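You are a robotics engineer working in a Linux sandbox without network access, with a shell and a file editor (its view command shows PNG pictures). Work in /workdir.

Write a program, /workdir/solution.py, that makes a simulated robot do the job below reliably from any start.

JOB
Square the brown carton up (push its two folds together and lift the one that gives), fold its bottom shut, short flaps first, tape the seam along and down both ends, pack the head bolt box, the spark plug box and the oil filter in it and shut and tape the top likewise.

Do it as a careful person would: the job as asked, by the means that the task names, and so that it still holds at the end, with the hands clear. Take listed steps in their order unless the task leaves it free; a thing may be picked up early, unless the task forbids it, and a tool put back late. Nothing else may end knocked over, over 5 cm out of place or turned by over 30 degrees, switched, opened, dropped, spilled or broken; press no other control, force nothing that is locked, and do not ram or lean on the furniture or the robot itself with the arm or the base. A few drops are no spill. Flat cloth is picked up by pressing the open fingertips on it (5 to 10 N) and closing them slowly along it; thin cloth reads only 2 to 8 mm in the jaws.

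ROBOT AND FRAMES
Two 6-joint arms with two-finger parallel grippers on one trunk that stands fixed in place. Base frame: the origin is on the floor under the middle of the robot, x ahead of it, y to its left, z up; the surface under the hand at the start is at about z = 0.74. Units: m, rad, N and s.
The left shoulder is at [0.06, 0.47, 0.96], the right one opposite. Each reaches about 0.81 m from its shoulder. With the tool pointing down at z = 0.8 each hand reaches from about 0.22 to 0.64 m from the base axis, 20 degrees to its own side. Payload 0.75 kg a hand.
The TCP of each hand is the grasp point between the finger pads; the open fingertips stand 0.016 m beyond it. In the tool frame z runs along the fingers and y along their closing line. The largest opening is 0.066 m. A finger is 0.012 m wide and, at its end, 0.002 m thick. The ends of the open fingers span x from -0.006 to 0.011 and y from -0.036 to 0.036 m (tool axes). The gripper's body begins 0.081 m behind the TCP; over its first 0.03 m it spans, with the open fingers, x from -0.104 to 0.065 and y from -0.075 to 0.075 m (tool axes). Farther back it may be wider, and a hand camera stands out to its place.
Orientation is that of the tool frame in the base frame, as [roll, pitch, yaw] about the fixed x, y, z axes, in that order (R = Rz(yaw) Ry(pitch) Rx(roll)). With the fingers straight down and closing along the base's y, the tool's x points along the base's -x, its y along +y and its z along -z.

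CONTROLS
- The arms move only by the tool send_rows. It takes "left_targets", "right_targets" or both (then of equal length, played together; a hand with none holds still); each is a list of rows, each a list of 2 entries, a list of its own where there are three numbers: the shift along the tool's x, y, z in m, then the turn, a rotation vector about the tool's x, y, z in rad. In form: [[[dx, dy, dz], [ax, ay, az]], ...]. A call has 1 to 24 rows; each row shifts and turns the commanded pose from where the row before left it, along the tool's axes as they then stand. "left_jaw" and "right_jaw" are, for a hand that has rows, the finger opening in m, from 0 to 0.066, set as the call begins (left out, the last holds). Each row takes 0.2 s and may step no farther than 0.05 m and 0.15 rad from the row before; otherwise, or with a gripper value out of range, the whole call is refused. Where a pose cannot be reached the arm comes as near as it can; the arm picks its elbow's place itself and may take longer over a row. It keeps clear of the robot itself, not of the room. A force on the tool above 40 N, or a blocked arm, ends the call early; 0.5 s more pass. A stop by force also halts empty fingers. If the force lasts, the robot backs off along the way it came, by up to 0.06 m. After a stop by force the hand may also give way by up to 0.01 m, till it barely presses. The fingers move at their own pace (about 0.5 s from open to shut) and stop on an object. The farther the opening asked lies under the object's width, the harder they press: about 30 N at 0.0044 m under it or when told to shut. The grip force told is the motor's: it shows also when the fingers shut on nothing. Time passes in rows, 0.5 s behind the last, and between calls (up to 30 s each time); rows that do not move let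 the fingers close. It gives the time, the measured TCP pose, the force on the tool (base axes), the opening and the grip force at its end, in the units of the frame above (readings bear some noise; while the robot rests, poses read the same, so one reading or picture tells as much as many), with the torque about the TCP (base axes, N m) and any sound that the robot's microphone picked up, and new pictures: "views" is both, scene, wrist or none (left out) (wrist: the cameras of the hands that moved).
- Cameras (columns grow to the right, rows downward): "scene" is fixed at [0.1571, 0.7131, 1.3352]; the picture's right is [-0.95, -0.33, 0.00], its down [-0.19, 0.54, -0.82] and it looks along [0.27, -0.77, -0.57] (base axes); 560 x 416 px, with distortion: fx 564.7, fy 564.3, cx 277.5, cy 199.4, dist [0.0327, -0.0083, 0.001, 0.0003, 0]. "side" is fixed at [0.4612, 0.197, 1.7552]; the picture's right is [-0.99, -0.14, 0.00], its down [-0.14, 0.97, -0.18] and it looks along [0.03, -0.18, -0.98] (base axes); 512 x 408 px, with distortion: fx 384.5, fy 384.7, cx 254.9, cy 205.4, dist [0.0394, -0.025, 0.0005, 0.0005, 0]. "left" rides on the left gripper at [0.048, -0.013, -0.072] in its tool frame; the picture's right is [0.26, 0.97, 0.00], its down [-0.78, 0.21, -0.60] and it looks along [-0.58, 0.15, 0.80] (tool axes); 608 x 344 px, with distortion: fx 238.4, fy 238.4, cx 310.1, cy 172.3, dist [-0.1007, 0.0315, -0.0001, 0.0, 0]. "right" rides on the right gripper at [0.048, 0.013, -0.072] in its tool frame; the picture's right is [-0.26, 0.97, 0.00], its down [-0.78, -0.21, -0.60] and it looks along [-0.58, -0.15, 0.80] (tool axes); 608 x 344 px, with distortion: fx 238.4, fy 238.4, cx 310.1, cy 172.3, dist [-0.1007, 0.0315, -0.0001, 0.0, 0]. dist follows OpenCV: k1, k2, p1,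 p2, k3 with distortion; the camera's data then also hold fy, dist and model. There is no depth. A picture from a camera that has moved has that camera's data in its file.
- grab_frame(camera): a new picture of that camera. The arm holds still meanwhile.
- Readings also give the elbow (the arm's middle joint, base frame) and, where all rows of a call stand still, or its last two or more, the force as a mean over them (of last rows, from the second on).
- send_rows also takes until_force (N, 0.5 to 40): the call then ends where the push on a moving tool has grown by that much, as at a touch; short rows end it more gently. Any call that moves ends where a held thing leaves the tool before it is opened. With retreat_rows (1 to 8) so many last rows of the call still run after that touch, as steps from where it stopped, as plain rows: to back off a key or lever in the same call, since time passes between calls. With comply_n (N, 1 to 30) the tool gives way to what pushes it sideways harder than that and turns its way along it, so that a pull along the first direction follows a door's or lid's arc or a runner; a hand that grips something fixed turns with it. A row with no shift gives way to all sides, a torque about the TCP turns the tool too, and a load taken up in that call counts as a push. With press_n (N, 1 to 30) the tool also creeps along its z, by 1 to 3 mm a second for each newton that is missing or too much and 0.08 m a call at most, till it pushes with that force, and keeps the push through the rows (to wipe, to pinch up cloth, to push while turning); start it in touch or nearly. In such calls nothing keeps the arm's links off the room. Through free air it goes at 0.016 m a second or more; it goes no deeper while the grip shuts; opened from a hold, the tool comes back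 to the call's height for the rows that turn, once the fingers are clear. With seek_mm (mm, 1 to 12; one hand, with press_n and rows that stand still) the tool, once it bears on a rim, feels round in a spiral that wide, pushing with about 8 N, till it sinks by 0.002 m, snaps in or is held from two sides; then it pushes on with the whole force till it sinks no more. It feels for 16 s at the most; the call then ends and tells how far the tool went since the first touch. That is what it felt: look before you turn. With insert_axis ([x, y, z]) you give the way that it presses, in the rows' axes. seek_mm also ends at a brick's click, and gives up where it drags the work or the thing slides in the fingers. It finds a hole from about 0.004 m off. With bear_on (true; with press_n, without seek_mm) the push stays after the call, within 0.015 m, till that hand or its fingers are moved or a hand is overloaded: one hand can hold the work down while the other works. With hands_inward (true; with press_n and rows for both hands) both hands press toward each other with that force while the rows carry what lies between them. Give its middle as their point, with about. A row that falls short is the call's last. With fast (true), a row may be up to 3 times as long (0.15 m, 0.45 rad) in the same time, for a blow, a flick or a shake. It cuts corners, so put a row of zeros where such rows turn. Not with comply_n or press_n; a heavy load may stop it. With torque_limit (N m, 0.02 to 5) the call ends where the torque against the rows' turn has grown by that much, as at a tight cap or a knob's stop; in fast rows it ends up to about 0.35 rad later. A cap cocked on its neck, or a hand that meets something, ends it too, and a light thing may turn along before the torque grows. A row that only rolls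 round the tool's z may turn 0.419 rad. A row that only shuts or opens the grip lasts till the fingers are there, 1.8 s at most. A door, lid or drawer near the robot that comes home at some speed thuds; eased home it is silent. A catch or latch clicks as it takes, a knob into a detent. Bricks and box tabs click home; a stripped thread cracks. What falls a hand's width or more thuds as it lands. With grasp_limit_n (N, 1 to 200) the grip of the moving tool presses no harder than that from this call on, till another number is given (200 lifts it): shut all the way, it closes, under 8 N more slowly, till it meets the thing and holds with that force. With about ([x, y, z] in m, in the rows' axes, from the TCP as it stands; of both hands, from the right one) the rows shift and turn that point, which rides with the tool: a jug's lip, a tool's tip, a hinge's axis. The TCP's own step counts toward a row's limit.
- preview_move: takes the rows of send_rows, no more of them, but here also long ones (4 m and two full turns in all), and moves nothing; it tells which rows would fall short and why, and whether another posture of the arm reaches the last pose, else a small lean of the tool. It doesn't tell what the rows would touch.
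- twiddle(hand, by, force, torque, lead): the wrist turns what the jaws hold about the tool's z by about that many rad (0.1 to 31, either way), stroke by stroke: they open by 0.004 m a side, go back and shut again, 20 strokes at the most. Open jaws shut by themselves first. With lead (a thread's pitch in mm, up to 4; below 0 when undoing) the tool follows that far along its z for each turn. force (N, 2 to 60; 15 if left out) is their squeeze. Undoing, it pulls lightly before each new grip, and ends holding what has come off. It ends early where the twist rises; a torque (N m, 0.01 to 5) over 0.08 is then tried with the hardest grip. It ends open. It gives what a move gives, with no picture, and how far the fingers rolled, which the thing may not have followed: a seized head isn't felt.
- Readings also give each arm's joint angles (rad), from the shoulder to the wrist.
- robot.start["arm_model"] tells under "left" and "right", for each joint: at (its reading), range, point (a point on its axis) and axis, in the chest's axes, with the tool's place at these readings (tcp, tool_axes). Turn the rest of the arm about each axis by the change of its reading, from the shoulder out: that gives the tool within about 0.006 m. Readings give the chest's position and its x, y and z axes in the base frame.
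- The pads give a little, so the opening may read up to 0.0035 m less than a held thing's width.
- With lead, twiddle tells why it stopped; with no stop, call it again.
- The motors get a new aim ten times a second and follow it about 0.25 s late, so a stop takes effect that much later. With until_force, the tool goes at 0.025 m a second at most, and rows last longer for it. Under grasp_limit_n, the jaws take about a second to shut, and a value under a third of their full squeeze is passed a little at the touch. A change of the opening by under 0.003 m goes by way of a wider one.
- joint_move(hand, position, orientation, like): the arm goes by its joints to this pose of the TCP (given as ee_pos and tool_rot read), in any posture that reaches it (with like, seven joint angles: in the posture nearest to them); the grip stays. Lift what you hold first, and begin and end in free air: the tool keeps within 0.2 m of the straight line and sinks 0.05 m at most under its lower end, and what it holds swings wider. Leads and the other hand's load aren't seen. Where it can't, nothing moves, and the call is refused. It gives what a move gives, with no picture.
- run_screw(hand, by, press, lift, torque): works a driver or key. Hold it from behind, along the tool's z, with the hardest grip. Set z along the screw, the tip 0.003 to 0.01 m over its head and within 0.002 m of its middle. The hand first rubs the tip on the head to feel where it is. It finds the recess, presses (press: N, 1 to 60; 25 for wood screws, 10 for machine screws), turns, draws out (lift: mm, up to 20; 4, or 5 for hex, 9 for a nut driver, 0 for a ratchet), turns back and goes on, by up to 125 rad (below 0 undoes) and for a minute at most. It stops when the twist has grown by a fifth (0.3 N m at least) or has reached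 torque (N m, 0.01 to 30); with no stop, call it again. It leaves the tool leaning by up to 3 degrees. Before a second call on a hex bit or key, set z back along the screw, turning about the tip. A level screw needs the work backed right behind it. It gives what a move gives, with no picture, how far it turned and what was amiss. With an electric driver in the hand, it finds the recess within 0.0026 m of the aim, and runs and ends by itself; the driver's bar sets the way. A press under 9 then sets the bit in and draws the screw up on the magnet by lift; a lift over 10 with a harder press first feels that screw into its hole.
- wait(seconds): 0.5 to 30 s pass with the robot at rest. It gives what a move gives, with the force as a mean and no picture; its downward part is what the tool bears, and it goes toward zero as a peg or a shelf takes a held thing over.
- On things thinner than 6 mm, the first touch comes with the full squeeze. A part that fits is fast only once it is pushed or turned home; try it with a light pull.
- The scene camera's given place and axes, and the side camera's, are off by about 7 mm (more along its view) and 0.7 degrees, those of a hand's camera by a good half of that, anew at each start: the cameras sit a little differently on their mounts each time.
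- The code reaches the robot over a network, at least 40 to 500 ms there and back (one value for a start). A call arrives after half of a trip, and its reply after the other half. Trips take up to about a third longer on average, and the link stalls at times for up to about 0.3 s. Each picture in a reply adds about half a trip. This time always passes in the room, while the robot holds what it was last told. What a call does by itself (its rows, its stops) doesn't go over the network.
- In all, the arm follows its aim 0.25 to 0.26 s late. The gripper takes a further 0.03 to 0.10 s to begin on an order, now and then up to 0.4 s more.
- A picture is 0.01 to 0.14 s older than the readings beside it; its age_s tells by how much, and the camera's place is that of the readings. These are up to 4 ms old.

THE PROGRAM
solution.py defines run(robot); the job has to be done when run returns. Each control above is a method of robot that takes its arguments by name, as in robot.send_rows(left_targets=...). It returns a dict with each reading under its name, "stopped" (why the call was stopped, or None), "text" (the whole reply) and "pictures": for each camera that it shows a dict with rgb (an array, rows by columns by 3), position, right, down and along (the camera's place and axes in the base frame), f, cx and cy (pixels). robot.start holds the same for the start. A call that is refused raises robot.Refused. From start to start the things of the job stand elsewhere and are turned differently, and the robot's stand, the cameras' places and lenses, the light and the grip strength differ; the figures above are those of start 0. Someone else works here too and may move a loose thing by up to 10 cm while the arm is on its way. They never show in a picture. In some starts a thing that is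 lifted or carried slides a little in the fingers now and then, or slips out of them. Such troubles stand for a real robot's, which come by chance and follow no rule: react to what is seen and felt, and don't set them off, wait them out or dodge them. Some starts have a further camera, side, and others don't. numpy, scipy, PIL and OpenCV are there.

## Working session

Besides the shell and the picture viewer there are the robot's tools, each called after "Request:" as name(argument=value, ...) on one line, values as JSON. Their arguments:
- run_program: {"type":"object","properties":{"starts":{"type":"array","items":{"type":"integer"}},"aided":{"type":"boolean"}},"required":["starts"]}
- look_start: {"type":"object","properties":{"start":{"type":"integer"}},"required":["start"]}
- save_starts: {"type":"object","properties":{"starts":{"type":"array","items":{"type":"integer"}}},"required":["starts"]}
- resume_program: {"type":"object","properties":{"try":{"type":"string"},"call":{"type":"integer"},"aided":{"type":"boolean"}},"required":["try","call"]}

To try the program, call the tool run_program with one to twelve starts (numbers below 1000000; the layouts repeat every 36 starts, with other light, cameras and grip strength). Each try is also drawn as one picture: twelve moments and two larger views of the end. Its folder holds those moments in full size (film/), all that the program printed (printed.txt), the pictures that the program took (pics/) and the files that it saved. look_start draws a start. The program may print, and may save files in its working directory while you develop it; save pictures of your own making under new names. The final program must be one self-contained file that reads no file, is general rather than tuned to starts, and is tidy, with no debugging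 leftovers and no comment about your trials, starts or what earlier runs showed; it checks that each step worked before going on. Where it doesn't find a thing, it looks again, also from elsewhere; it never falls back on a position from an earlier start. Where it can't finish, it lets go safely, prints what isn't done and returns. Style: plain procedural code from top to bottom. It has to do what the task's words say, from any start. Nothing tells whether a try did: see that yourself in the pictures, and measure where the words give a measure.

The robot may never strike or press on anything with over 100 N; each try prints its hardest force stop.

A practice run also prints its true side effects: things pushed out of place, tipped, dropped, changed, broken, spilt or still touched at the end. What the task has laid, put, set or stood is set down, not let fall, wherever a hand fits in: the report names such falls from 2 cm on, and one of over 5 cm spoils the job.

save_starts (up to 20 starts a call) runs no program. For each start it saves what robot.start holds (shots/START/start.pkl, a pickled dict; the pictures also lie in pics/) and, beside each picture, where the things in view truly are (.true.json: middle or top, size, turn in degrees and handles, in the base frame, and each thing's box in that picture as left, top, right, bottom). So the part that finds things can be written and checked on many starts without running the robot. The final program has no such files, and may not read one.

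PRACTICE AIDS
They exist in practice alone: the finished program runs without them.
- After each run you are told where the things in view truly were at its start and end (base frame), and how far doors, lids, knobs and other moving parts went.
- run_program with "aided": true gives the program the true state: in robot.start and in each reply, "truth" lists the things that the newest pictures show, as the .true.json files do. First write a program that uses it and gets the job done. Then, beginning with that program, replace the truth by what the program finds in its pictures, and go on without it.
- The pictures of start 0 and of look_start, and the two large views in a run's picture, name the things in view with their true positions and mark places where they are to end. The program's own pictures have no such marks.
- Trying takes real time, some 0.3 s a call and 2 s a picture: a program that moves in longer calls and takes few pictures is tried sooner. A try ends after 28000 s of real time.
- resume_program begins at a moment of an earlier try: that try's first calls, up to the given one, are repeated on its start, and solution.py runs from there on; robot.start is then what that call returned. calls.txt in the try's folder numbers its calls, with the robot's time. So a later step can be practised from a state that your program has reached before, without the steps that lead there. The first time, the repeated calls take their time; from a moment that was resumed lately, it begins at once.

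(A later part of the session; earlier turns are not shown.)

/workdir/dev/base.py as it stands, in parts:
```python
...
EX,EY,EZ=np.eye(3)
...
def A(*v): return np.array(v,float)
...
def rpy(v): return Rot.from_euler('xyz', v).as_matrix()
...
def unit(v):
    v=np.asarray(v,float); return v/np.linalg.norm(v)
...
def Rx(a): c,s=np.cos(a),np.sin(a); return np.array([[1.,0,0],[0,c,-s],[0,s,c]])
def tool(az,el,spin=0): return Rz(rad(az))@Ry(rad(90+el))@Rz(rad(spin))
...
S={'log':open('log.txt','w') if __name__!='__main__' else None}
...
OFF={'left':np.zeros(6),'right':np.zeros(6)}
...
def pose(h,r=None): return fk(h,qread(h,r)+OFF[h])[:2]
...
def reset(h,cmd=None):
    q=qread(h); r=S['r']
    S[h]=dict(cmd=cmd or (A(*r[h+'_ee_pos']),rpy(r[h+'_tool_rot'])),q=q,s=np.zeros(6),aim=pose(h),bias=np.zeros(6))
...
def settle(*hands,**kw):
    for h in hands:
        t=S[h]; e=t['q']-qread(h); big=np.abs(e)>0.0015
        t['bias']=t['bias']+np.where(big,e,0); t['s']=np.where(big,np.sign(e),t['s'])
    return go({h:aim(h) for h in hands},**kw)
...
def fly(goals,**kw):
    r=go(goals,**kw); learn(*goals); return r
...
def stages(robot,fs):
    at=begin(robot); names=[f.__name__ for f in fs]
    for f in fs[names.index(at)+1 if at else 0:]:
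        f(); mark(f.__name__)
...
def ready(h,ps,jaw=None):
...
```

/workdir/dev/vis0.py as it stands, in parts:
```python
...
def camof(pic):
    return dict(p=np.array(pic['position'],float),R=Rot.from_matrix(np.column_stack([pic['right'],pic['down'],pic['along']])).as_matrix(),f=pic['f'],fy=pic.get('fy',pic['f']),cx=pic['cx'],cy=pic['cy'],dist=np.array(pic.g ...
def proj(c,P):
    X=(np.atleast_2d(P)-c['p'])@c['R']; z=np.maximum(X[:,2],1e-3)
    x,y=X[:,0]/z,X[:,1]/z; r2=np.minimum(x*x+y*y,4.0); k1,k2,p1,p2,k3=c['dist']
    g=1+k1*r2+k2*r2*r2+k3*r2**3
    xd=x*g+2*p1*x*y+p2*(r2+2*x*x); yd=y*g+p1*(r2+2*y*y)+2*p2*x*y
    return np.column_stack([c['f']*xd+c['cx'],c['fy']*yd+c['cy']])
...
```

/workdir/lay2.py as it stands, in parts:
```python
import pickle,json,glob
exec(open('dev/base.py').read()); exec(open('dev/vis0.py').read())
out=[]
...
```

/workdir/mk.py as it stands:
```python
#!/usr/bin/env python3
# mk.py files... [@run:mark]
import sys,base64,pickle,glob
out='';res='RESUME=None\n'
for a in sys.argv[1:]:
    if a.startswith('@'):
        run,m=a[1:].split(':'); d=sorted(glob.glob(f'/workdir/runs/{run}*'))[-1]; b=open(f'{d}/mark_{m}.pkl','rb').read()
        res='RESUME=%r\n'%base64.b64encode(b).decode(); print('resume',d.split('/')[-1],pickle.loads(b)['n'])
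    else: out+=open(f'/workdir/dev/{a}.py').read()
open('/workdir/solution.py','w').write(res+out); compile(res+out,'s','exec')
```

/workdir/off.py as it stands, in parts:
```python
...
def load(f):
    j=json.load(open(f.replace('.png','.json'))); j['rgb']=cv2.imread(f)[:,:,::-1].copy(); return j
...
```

View /workdir/v/a.png

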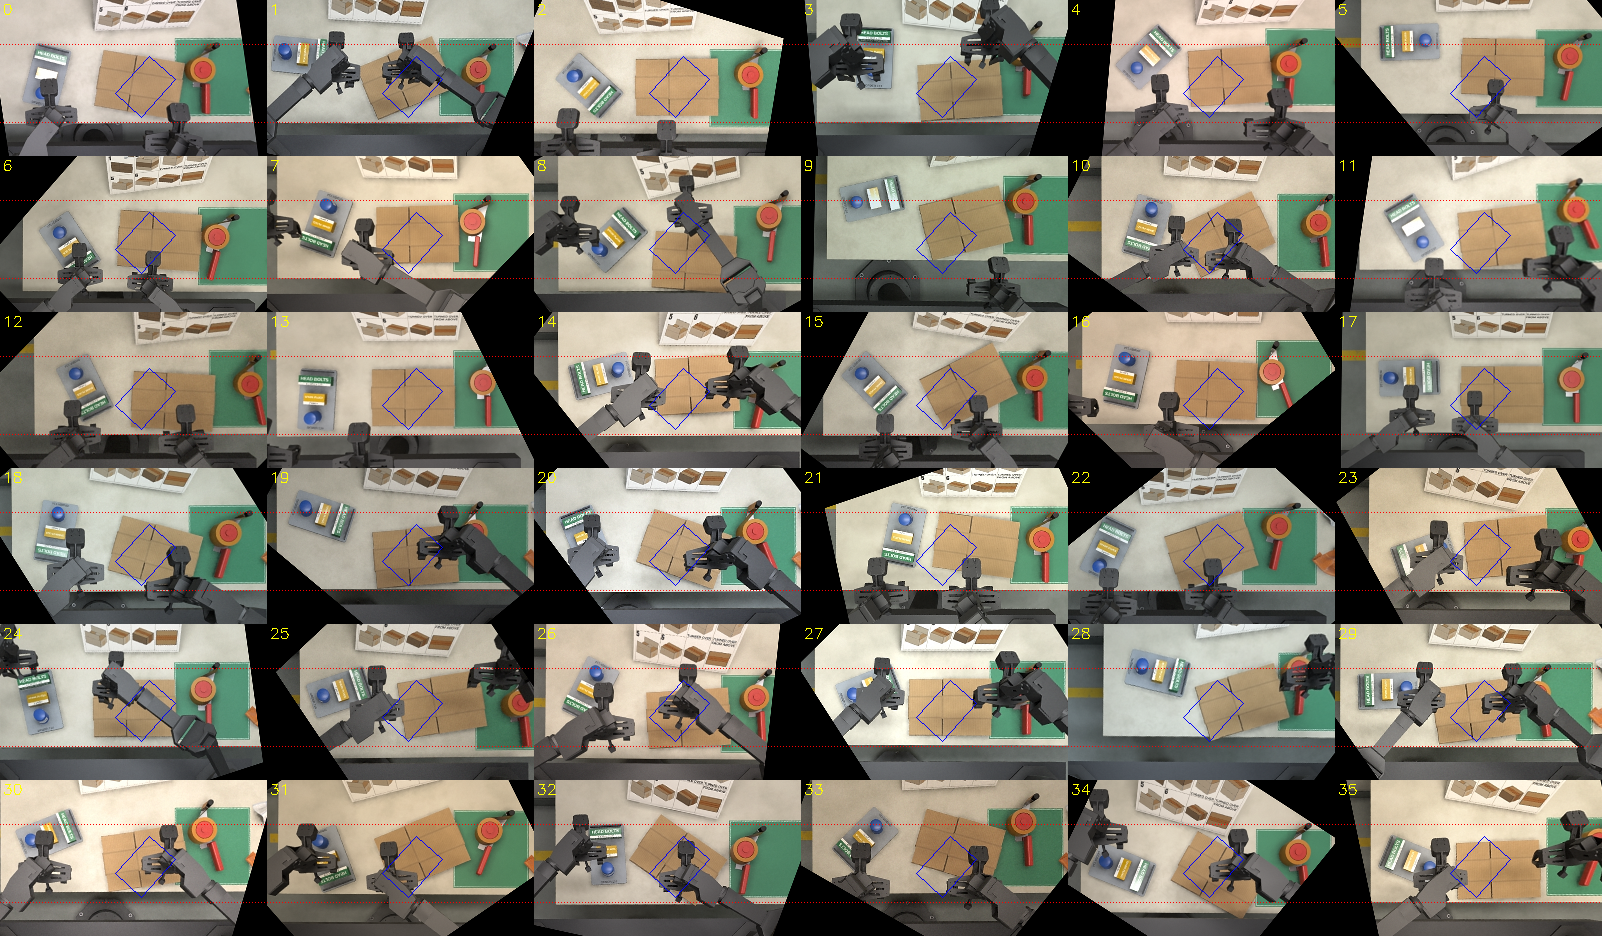

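```bash
cd /workdir; cat dev/e2.py dev/e6.py; for r in 011 020 021 022; do echo == $r; cut -c1-125 runs/$r*/log.txt | grep -v '^feel' | head -34 | sed 's/ bB=[-0-9]* bT=[-0-9]*//; s/ fB.*lw/ lw/'| tail -22; done
```

```text
def carton():
    o,yaw=K['o'],K['yaw']; u=Rz(rad(yaw))[:,0]; v=Rz(rad(yaw))[:,1]
    return u,v,(lambda a,b,z: o+a*u+b*v+z*EZ)
def opened():
    OFF['right']=A(-16.8,12.5,-15.9,30.7,38.3,37.5)/1000; OFF['left']=A(-12.4,-10.6,8.8,10.6,8.9,82.9)/1000
    for h in OFF: reset(h)
    T=truth(); c=T['brown carton']; yaw=K['yaw']=c['yaw']; K['o']=A(*c['centre'][:2],TABLE); u,v,P=carton()
    RL=tool(yaw+15,45); RR=tool(yaw+180-10,55)
    fly({'left':tip(P(-0.13,0,0.12),RL),'right':tip(P(0.275,0,0.14),RR)},jaws={'left':0,'right':0})
    fly({'left':tip(P(-0.13,0,0.05),RL),'right':tip(P(0.275,0,0.05),RR)})
    fly({'left':tip(P(-0.13,0,0.02),RL),'right':tip(P(0.275,0,0.02),RR)},step=0.015)
    hit=feel({'left':-EZ,'right':-EZ},0.03)
    go({h:aim(h,(hit[h][2]+0.002-aim(h)[0][2])*EZ) for h in hit})
    go({'left':aim('left',0.017*u),'right':aim('right',-0.010*u)},step=0.004)
    feel({'right':-u},0.03,limit=0.005)
    pl=aim('left')[0]; pr=aim('right')[0]; K['pr']=pr
    W={'left':[],'right':[]}
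    for b in rad(np.arange(5,91,5)):
        d=0.15*(1-np.cos(b)); e=0.008*min(1,b/0.3)*np.cos(b)
        W['left'].append((pl+u*(d*0.8+e),RL)); W['right'].append((pr-u*d*0.2+EZ*(0.15*np.sin(b)-0.004-0.008*np.sin(b)),RR))
    for i in range(0,18,6): path({h:W[h][i:i+6] for h in W},step=0.015); snap('scene')
def overbent():
    u,v,P=carton(); p,R=aim('right'); log(p,aim('left')[0])
    go({'left':aim('left',-0.03*u)},step=0.02); snap('side')
    go({'left':aim('left',-0.08*u-0.04*v+0.12*EZ)})
    for k in range(1,5):
        go({'right':(p-u*0.02*k-EZ*0.013*k,R)},step=0.005); snap('side',k)
    go({'right':(p+u*0.02-EZ*0.02,R)},step=0.01); snap('side','back')
    go({'right':aim('right',0.06*u+0.06*EZ)},step=0.02); snap('scene','released')
    S['robot'].wait(seconds=5); snap('side','5s')
def run(robot): stages(robot,[opened,overbent])
def opened(): pass
def finger(p,R,s): return (np.array(p)-0.016*R[:,2]-s*0.033*R[:,1],R)
def tipof(ps,s): return ps[0]+0.016*ps[1][:,2]+s*0.033*ps[1][:,1]
def here():
    c=TR['brown carton']; yaw=K['yaw']=c['yaw']; K['o']=A(*c['centre'][:2],TABLE); return carton()
def carton():
    o,yaw=K['o'],K['yaw']; u=Rz(rad(yaw))[:,0]; v=Rz(rad(yaw))[:,1]
    return u,v,(lambda a,b,z: o+a*u+b*v+z*EZ)
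def overbent():
    u,v,P=here(); p,R=aim('right')
    circ=lambda a: 0.15*(u*np.cos(rad(a))+EZ*np.sin(rad(a)))
    path({'right':[(p-circ(90)+circ(a)+0.004*u,R) for a in range(80,25,-10)]},step=0.03); snap('side','back')
    RR=tool(K['yaw']+180,70,90); C=lambda a: P(0.11,0,0.004)+circ(a)
    fly({'right':aim('right',0.04*u+0.06*EZ)})
    fly({'right':finger(C(30)+0.03*u+0.04*EZ,RR,-1)},jaws={'right':0.066})
    fly({'right':finger(C(30)+0.02*u-0.012*EZ,RR,-1)}); snap('side','regrip'); u,v,P=here()
    path({'right':[finger(C(a)-0.012*EZ,RR,-1) for a in range(30,86,5)]},step=0.015); snap('side',85)
    R=tool(K['yaw']+180,78,90); p=C(85)+0.002*u; p[2]=TABLE+0.155-0.066*np.cos(rad(78))
    go({'right':finger(p,R,-1)},step=0.005,turn=0.04); feel({'right':-EZ},0.024,step=0.003,limit=0.003); snap('side','pressed')
    go({'left':aim('left',-0.03*u)},step=0.02)
    go({'left':aim('left',-0.12*u-0.04*v+0.15*EZ)})
    q=tipof(aim('right'),1); last=85
    arc=lambda a: finger(q+circ(a)-circ(85),tool(K['yaw']+180,min(88,78+(a-85)/3),90),1)
    for a in (150,):
        path({'right':[arc(b) for b in np.arange(last+5,a+1,5)]},step=0.015); snap('side',a); last=a
    path({'right':[arc(b) for b in np.arange(145,94,-5)]},step=0.015); snap('side',95)
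    go({'right':aim('right',0.03*EZ)},step=0.01); snap('scene','released')
    S['robot'].wait(seconds=5); snap('side','5s')
def walls(c,B,half,tau,d):
    u=B[:,0]; d=B@d; out={}
    for (h,s),t in zip((('left',1),('right',-1)),rad(tau)):
        R=frame(s*u*np.cos(t)-d*np.sin(t),-d); out[h]=(c-s*half*u-R@A(-0.006,0,0.016),R)
    return out
def track(steps,**kw): return path({h:[s[h] for s in steps] for h in steps[0]},**kw)
def where(): log({k[13:]:(t['centre'],t.get('pivot')) for k,t in TR.items() if 'wall' in k or k=='brown carton'})
def stood():
    u,v,P=here(); B=np.column_stack([u,v,EZ]); c=P(0.008,0,0.10); d=unit(A(0,-1,1)); t0=(20,35)
    fly({'right':aim('right',0.10*u+0.08*EZ),'left':aim('left',0.08*EZ)})
    c2=P(0,0,0.17); B2=rv(-u*rad(90))@B
    turn=[walls(c2+(rv(-u*rad(a))@B)@A(0,0,0.021),rv(-u*rad(a))@B,0.108,(20,35-15*a/90),d) for a in range(0,91,10)]
    seq=[walls(c+0.16*EZ,B,0.15,t0,d),walls(c,B,0.135,t0,d)]+turn
    for h in ('left','right'): ready(h,[s[h] for s in seq],0.066)
    fly(seq[1]); snap('side','near')
    go(walls(c,B,0.118,t0,d),step=0.008); go(walls(c,B,0.108,t0,d),step=0.004); snap('side','held')
    track(turn[:1],step=0.02); snap('side','lifted')
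    track(turn[1:],step=0.02); snap('scene','turned')
    c3=P(0,0.021,0.1265)
    track([walls(c3,B2,0.108,(20,20),d)],step=0.008); snap('scene','down')
    go(walls(c3,B2,0.14,(20,20),d),step=0.006); snap('side','free'); where()
def run(robot): stages(robot,[opened,overbent,stood])
== 011
##  None None None bw=177 lw=2
 l t 19.2 at [0.426 0.036 0.763] err [11 12 -1] rot [ 0.2 -0.1  1.7] F [-6 16  8] gap 0.0
 r t 19.2 at [ 0.421 -0.289  0.883] err [ 5 -6  6] rot [-0.2 -1.4 -0.1] F [-2 -6 -2] gap 0.0
##  [0.425, -0.091, 0.742] -91.0 0 bw=120 lw=59 rB=0
 l t 21.3 at [ 0.422 -0.025  0.762] err [ 6  7 -1] rot [0.2 0.1 0.8] F [-6 11  9] gap 0.0
 r t 21.3 at [ 0.421 -0.271  0.906] err [ 4 -3 10] rot [ 0.2 -2.1  0.1] F [-3 -4  2] gap 0.0
##  [0.421, -0.155, 0.742] -90.0 0 bw=87 lw=92 rB=0
MARK opened 19
 l t 22.6 at [0.418 0.001 0.764] err [3 3 1] rot [ 0.2 -0.   0.3] F [ 7 -8 -8] gap 0.0
##  [0.421, -0.154, 0.742] -90.0 0 bw=88 lw=92 rB=0
 l t 24.6 at [0.336 0.06  0.914] err [1 2 1] rot [-0.2 -0.2  0.2] F [ 7 -7 -4] gap 0.0
 r t 26.1 at [ 0.418 -0.217  0.89 ] err [2 0 3] rot [-0.1 -0.6  0.1] F [-7 -6  2] gap 0.0
## 110 None None None bw=79 lw=101 rB=0
 r t 27.8 at [ 0.418 -0.172  0.861] err [ 2 -1  0] rot [-0.3 -0.5  0.1] F [-8 -4  3] gap 0.0
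## 130 None None None bw=127 lw=52 rB=0
 r t 29.3 at [ 0.417 -0.146  0.833] err [ 1 -1  0] rot [-0.3 -0.8  0.3] F [-7 -6  3] gap 0.0
## 145 None None None bw=135 lw=44 rB=0
 r t 31.5 at [ 0.417 -0.217  0.89 ] err [1 0 3] rot [ 0.1 -0.8  0.2] F [10  5 -4] gap 0.0
## 110 None None None bw=135 lw=44 rB=0
 r t 33.2 at [ 0.418 -0.259  0.948] err [ 1 -2  1] rot [ 0.1 -0.8  0. ] F [-1  1 -5] gap 0.0
## released None None None bw=135 lw=44 rB=0
## 5s None None None bw=135 lw=44 rB=0 rT=0 rw=44
== 020
[ 0.41640639 -0.2680378   0.896185  ] [ 0.4150718  -0.0320718   0.76337273]
 l t 22.6 at [0.418 0.001 0.764] err [3 3 1] rot [0.2 0.  0.2] F [ 6 -8 -8] gap 0.0
##  [0.421, -0.154, 0.742] -90.0 0 bw=88 lw=92 rB=0 rT=0 rw=92
 l t 24.5 at [0.378 0.079 0.884] err [3 1 1] rot [-0.5 -0.3  0. ] F [ 6 -8 -5] gap 0.0
 r t 26.1 at [ 0.42  -0.247  0.887] err [3 1 4] rot [ 0.1 -0.9  0.1] F [-2 -2  2] gap 0.0
## 1 [0.42, -0.05, 0.742] -90.0 0 bw=120 lw=59 rB=0 rw=59
 r t 28.0 at [ 0.416 -0.229  0.87 ] err [ 0 -1  0] rot [-0.2 -0.4  0.3] F [-6 -5  2] gap 0.0
## 2 [0.42, -0.046, 0.742] -90.0 0 bw=139 lw=40 rB=0
 r t 29.8 at [ 0.416 -0.209  0.858] err [0 0 1] rot [-0.4 -0.4  0.3] F [-7 -5  3] gap 0.0
## 3 [0.42, -0.043, 0.742] -90.0 0 bw=141 lw=38 rB=0
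 r t 31.7 at [ 0.417 -0.188  0.845] err [0 0 1] rot [-0.5 -0.4  0.3] F [-7 -5  3] gap 0.0
## 4 [0.42, -0.031, 0.742] -90.0 0 bw=147 lw=32 rB=0
 r t 34.8 at [ 0.417 -0.288  0.879] err [0 0 3] rot [-0.2 -1.   0.7] F [10  4 -5] gap 0.0
## back [0.42, -0.031, 0.742] -90.0 0 bw=147 lw=32 rB=0
 r t 36.6 at [ 0.416 -0.35   0.937] err [-1 -2  1] rot [-0.1 -0.6  0.2] F [-1  1 -6] gap 0.0
## released [0.42, -0.031, 0.742] -90.0 0 bw=147 lw=32 rB=0
## 5s [0.42, -0.031, 0.742] -90.0 0 bw=147 lw=32 rB=0
MARK overbent 36
== 021
##  [0.419, -0.034, 0.742] -90.0 0 bw=178 lw=2
tips [ 0.4198077  -0.29224412  0.74044715] [0.41954701 0.07891259 0.75042498]
 l t 17.9 at [0.427 0.078 0.762] err [12 13 -1] rot [ 0.3 -0.3  1.6] F [-4 12  7] gap 0.0
 r t 17.9 at [ 0.422 -0.269  0.838] err [ 4 -8  1] rot [-0.5 -0.8 -0.3] F [-1 -6 -7] gap 0.0659
##  None None None bw=178 lw=2
##  None None None bw=178 lw=2 rB=0 rT=0 rw=2
tips [ 0.42276895 -0.29271895  0.80931306] [0.43029326 0.06709939 0.75103398]
 l t 20.1 at [0.418 0.028 0.763] err [3 4 0] rot [-0.1 -0.1  0.2] F [-7  9  7] gap 0.0
 r t 20.1 at [ 0.419 -0.251  0.891] err [ 1 -1  2] rot [-0.  -0.8  0.4] F [ 2  0 -4] gap 0.0659
##  None None None bw=178 lw=2 rB=0 rT=0 rw=2
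##  None None None bw=178 lw=2
tips [ 0.42004846 -0.27438735  0.86216594] [0.42087172 0.01726211 0.75166209]
TEXT ['stopped in row 6 (left hand): the force on the tool passed its limit at 40 N (the readings are from after the stop); t
 l t 22.8 at [ 0.437 -0.008  0.763] err [22 24  0] rot [ 0.6 -0.5  2. ] F [0 0 0] gap 0.0
 r t 22.8 at [ 0.429 -0.252  0.918] err [ 11 -18  11] rot [-0.6 -1.8 -2. ] F [-2  0  0] gap 0.0659
##  None None None bw=178 lw=2
##  None None None bw=178 lw=2
tips [ 0.42880448 -0.27580526  0.89006627] [ 0.44051797 -0.0191223   0.75180619]
MARK opened 24
 r t 25.1 at [ 0.437 -0.251  0.915] err [ 9 -5 20] rot [ 1.8 -2.2 -0.5] F [-12 -20  23] gap 0.0662
## pressed None None None bw=178 lw=2 rB=0
##  None None None bw=178 lw=2 rB=0
== 022
tips [ 0.41871821 -0.28991201  0.73978734] [0.42144423 0.0805491  0.75106484]
MARK placed 15
 r t 18.0 at [ 0.42  -0.263  0.786] err [ 2 -6  0] rot [-0.5 -0.2  0.3] F [-1 -8 -6] gap 0.0659
 l t 18.0 at [0.419 0.092 0.762] err [ 4  4 -1] rot [-0.2 -0.3  0.9] F [-5  9  6] gap 0.0
 r t 18.9 at [ 0.42  -0.262  0.784] err [ 2 -9 -1] rot [-0.7  0.   0.3] F [ -6 -14   3] gap 0.0659
 l t 18.9 at [0.42  0.093 0.762] err [ 5  5 -1] rot [-0.1 -0.3  1.1] F [-4  9  6] gap 0.0
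##  [0.421, -0.03, 0.747] -90.0 3 bw=178 lw=2
 r t 19.9 at [ 0.42  -0.261  0.782] err [  2 -12  -3] rot [-0.9  0.2  0.3] F [ -8 -17   4] gap 0.0659
 l t 19.9 at [0.421 0.094 0.762] err [ 6  6 -1] rot [ 0.  -0.3  1.2] F [-4 11  7] gap 0.0
##  [0.422, -0.029, 0.746] -91.0 2 bw=178 lw=2
 r t 21.0 at [ 0.421 -0.259  0.781] err [  3 -15  -4] rot [-1.1  0.2  0.1] F [ -8 -20   4] gap 0.0662
 l t 21.0 at [0.423 0.095 0.762] err [ 7  7 -1] rot [ 0.  -0.4  1.5] F [-4 13  8] gap 0.0
##  [0.423, -0.028, 0.746] -91.0 2 bw=178 lw=2
 r t 22.1 at [ 0.421 -0.258  0.78 ] err [  3 -18  -5] rot [-1.2  0.3 -0.1] F [-10 -21   4] gap 0.0662
 l t 22.1 at [0.424 0.096 0.762] err [ 9  8 -1] rot [-0.  -0.4  1.6] F [-5 14 10] gap 0.0
##  [0.424, -0.027, 0.746] -91.0 2 bw=178 lw=2
 r t 23.1 at [ 0.423 -0.257  0.779] err [  5 -20  -6] rot [-1.5  0.2 -0.2] F [ -9 -24   4] gap 0.0662
 l t 23.1 at [0.425 0.097 0.762] err [10  9 -1] rot [ 0.  -0.4  1.8] F [-4 16  9] gap 0.0
##  [0.426, -0.026, 0.746] -91.0 2 bw=178 lw=2
 r t 24.2 at [ 0.424 -0.256  0.779] err [  6 -23  -6] rot [-1.7  0.3 -0.2] F [ -9 -25   3] gap 0.0662
 l t 24.2 at [0.426 0.098 0.762] err [11 10 -1] rot [ 0.1 -0.4  1.9] F [-3 18 10] gap 0.0
##  [0.427, -0.025, 0.746] -91.0 2 bw=178 lw=2
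```

```bash
cd /workdir
cat > dev/e16.py <<'E'
def look(h,cam,target,up):
    s=1 if h=='right' else -1
    C=np.column_stack([unit(A(-0.26*s,0.97,0)),unit(A(-0.78,-0.21*s,-0.60)),unit(A(-0.58,-0.15*s,0.80))]); C=Rot.from_matrix(C).as_matrix()
    z=unit(target-cam); x=unit(np.cross(-np.asarray(up,float),z)); R=np.column_stack([x,np.cross(z,x),z])@Rx(-0.33)@C.T
    return cam-R@A(0.048,0.013*s,-0.072),R
def shape():
    OFF['right']=A(-16.8,12.5,-15.9,30.7,38.3,37.5)/1000; OFF['left']=A(-12.4,-10.6,8.8,10.6,8.9,82.9)/1000
    for h in OFF: reset(h)
    p=A(0.40,-0.16,0.86); D=[]
    L=look('left',A(0.40,0.26,0.96),p+0.10*EZ,-EZ)
    ready('left',[L],0.066)
    def shot():
        r=S['robot'].grab_frame(camera='left'); D.append(dict(pic=r['pictures']['left'],read=(A(*S['r']['left_ee_pos']),rpy(S['r']['left_tool_rot'])),L=pose('left'),R=pose('right')))
    for az,gap in ((0,0.066),(90,0.066),(90,0.035),(90,0.0)):
        fly({'right':(p,tool(az,90))},jaws={'right':gap}); settle('right'); shot()
    ready('right',[(A(0.40,-0.02,0.96),tool(90,0))],0.066); shot()
    pickle.dump(D,open('shape.pkl','wb'))
def run(robot): stages(robot,[shape])
E
python3 mk.py base e16
```

```text
(no output)
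```

Request:
run_program(starts=[24], aided=true)

```text
start 24: the program ran to its end; ended at 20 s after 15 calls; force stops 0; side effects: none; picture: runs/053_start24/film.png
truly, at the start (base frame, m): brown carton middle [0.418, -0.036, 0.742], turned -90.0 degrees; head bolt box middle [0.532, 0.33, 0.763], turned -78.0 degrees; brown carton inside top [0.373, -0.036, 0.818], turned -90.0 degrees; spark plug box middle [0.454, 0.313, 0.761], turned -78.0 degrees; oil filter middle [0.376, 0.297, 0.775], turned -78.0 degrees; order board middle [0.449, 0.312, 0.749], turned -78.0 degrees; brown carton left bottom flap middle [0.333, -0.001, 0.748], turned to 0.0 degrees (shut 90.0, open 0.0); brown carton front bottom flap middle [0.329, -0.036, 0.742], turned to 0.0 degrees (shut 90.0, open 0.0); brown carton left wall middle [0.418, -0.001, 0.748], turned to 2.0 degrees (shut 90.0, open 0.0); brown carton back bottom flap middle [0.329, -0.186, 0.751], turned to 0.0 degrees (shut 90.0, open 0.0); brown carton back wall middle [0.418, -0.186, 0.751], turned to 178.0 degrees (shut 90.0, open 0.0); brown carton left top flap middle [0.503, -0.001, 0.748], turned to 0.0 degrees (shut 90.0, open 0.0); brown carton front top flap middle [0.507, -0.036, 0.742], turned to 0.0 degrees (shut 90.0, open 0.0); brown carton back top flap middle [0.507, -0.186, 0.751], turned to 0.0 degrees (shut 90.0, open 0.0); red tape gun middle [0.448, -0.42, 0.769], turned 0.0 degrees
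truly, at the end (base frame, m): brown carton middle [0.418, -0.036, 0.742], turned -90.0 degrees; head bolt box middle [0.532, 0.33, 0.763], turned -78.0 degrees; brown carton inside top [0.373, -0.036, 0.818], turned -90.0 degrees; spark plug box middle [0.454, 0.313, 0.761], turned -78.0 degrees; oil filter middle [0.376, 0.297, 0.775], turned -78.0 degrees; brown carton left wall middle [0.418, -0.001, 0.748], turned to 2.0 degrees (shut 90.0, open 0.0); brown carton left bottom flap middle [0.333, -0.001, 0.748], turned to 0.0 degrees (shut 90.0, open 0.0); brown carton front bottom flap middle [0.329, -0.036, 0.742], turned to 0.0 degrees (shut 90.0, open 0.0); brown carton left top flap middle [0.503, -0.001, 0.748], turned to 0.0 degrees (shut 90.0, open 0.0); brown carton front top flap middle [0.507, -0.036, 0.742], turned to 0.0 degrees (shut 90.0, open 0.0); brown carton back wall middle [0.418, -0.186, 0.751], turned to 178.0 degrees (shut 90.0, open 0.0); brown carton back bottom flap middle [0.329, -0.186, 0.751], turned to 0.0 degrees (shut 90.0, open 0.0); order board middle [0.449, 0.312, 0.749], turned -78.0 degrees; brown carton back top flap middle [0.507, -0.186, 0.751], turned to 0.0 degrees (shut 90.0, open 0.0); leaflet middle [0.768, -0.101, 0.873], turned -90.0 degrees; red tape gun middle [0.448, -0.42, 0.769], turned 0.0 degrees
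truly, parts that move: brown carton left bottom flap turns from 90 (shut) to 0 (open) degrees: 0 at the start, 0 to 0 on the way, 0 at the end; brown carton front bottom flap turns from 90 (shut) to 0 (open) degrees: 0 at the start, 0 to 0 on the way, 0 at the end; brown carton left wall turns from 90 (shut) to 0 (open) degrees: 2 at the start, 2 to 2 on the way, 2 at the end; brown carton back bottom flap turns from 90 (shut) to 0 (open) degrees: 0 at the start, 0 to 0 on the way, 0 at the end; brown carton back wall turns from 90 (shut) to 0 (open) degrees: 178 at the start, 178 to 178 on the way, 178 at the end; brown carton left top flap turns from 90 (shut) to 0 (open) degrees: 0 at the start, 0 to 0 on the way, 0 at the end; brown carton front top flap turns from 90 (shut) to 0 (open) degrees: 0 at the start, 0 to 0 on the way, 0 at the end; brown carton back top flap turns from 90 (shut) to 0 (open) degrees: 0 at the start, 0 to 0 on the way, 0 at the end
```

```bash
cd /workdir; cat > an6.py <<'E'
import pickle,glob
exec(open('dev/base.py').read()); exec(open('dev/vis0.py').read())
D=pickle.load(open(sorted(glob.glob('runs/*'))[-1]+'/shape.pkl','rb')); out=[]
for d,(ax,ay,o) in zip(D,[(0,2,0),(1,2,0),(1,2,0),(1,2,0),(1,0,-0.09)]):
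    c=camof(d['pic']); p,R=d['read']; P,Q=d['L']; c['p']=P+Q@R.T@(c['p']-p); c['R']=Q@R.T@c['R']
    xs=np.arange(-0.14,0.14,0.0006); ys=np.arange(-0.24,0.04,0.0006) if ay==2 else xs
    X,Y=np.meshgrid(xs,ys); W=np.zeros((X.size,3)); W[:,ax]=X.ravel(); W[:,ay]=Y.ravel(); W[:,3-ax-ay]=o
    uv=proj(c,d['R'][0]+W@d['R'][1].T).astype(np.float32); im=cv2.remap(d['pic']['rgb'],uv[:,0].reshape(X.shape),uv[:,1].reshape(X.shape),cv2.INTER_CUBIC)[:,:,::-1]
    im=np.ascontiguousarray((255*(im/255.)**0.55).astype(np.uint8))
    for k in range(-24,15,2):
        i=int(round((k/100-xs[0])/0.0006)); j=int(round((k/100-ys[0])/0.0006))
        if 0<=i<len(xs): im[::4,i]=(0,0,255); cv2.putText(im,str(k),(i-6,10),0,0.35,(0,255,255),1)
        if 0<=j<len(ys): im[j,::4]=(0,0,255); cv2.putText(im,str(k),(0,j+4),0,0.35,(0,255,255),1)
    out.append(im[:466,:466])
out.append(out[0]*0); cv2.imwrite('v/a.png',np.vstack([np.hstack(out[:3]),np.hstack(out[3:])]))
E
python3 an6.py
```

```text
(no output)
```

View /workdir/v/a.png

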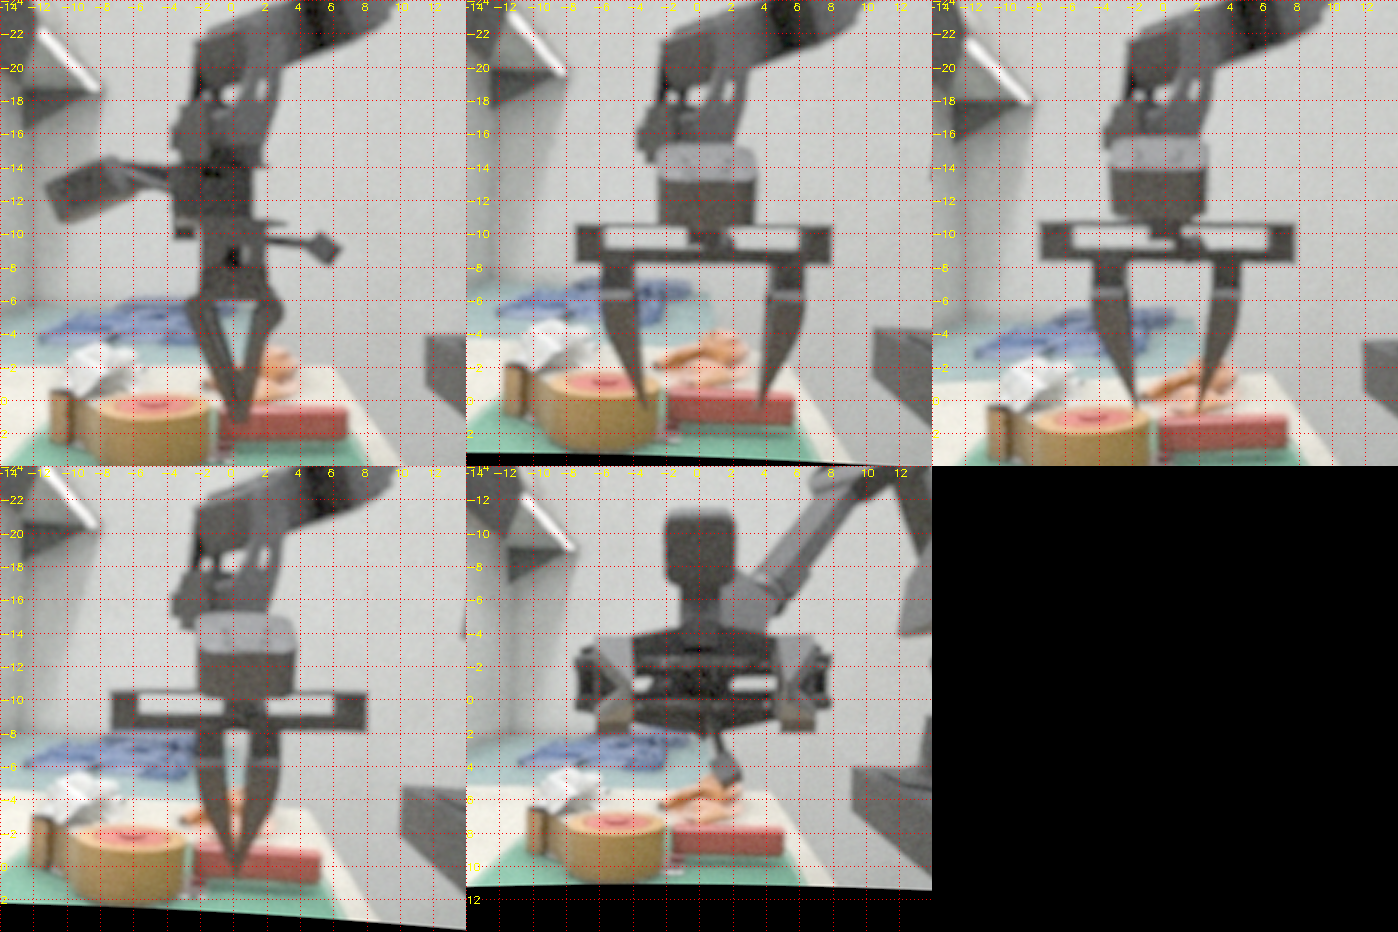

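```bash
cd /workdir
ls runs | tail -3; python3 - <<'E'
import json,glob
for f in ('shots/24/pics/000_side.true.json',):
    j=json.load(open(f))
    for t in (j if isinstance(j,list) else j['things']):
        if 'carton' not in t['name'] or t['name']=='brown carton': print({k:v for k,v in t.items() if k!='box'})
E
```

```text
051_start24
052_start24
053_start24
{'name': 'brown carton', 'centre': [0.418, -0.036, 0.742], 'size': [0.22, 0.101, 0.004], 'yaw': -90.0, 'tilt': 0, 'foot_top_z': [0.74, 0.743]}
{'name': 'head bolt box', 'centre': [0.532, 0.33, 0.763], 'size': [0.138, 0.04, 0.03], 'yaw': -78.0, 'tilt': 0, 'foot_top_z': [0.748, 0.778]}
{'name': 'spark plug box', 'centre': [0.454, 0.313, 0.761], 'size': [0.09, 0.048, 0.026], 'yaw': -78.0, 'tilt': 0, 'foot_top_z': [0.748, 0.774]}
{'name': 'oil filter', 'centre': [0.376, 0.297, 0.775], 'size': [0.056, 0.056, 0.054], 'yaw': -78.0, 'tilt': 0, 'foot_top_z': [0.748, 0.802]}
{'name': 'order board', 'centre': [0.449, 0.312, 0.749], 'size': [0.16, 0.27, 0.018], 'yaw': -78.0, 'tilt': 0, 'foot_top_z': [0.74, 0.758]}
{'name': 'red tape gun', 'centre': [0.448, -0.42, 0.769], 'size': [0.307, 0.125, 0.058], 'yaw': 0.0, 'tilt': 0, 'foot_top_z': [0.74, 0.798], 'handles': [[0.354, -0.438, 0.769]]}
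```

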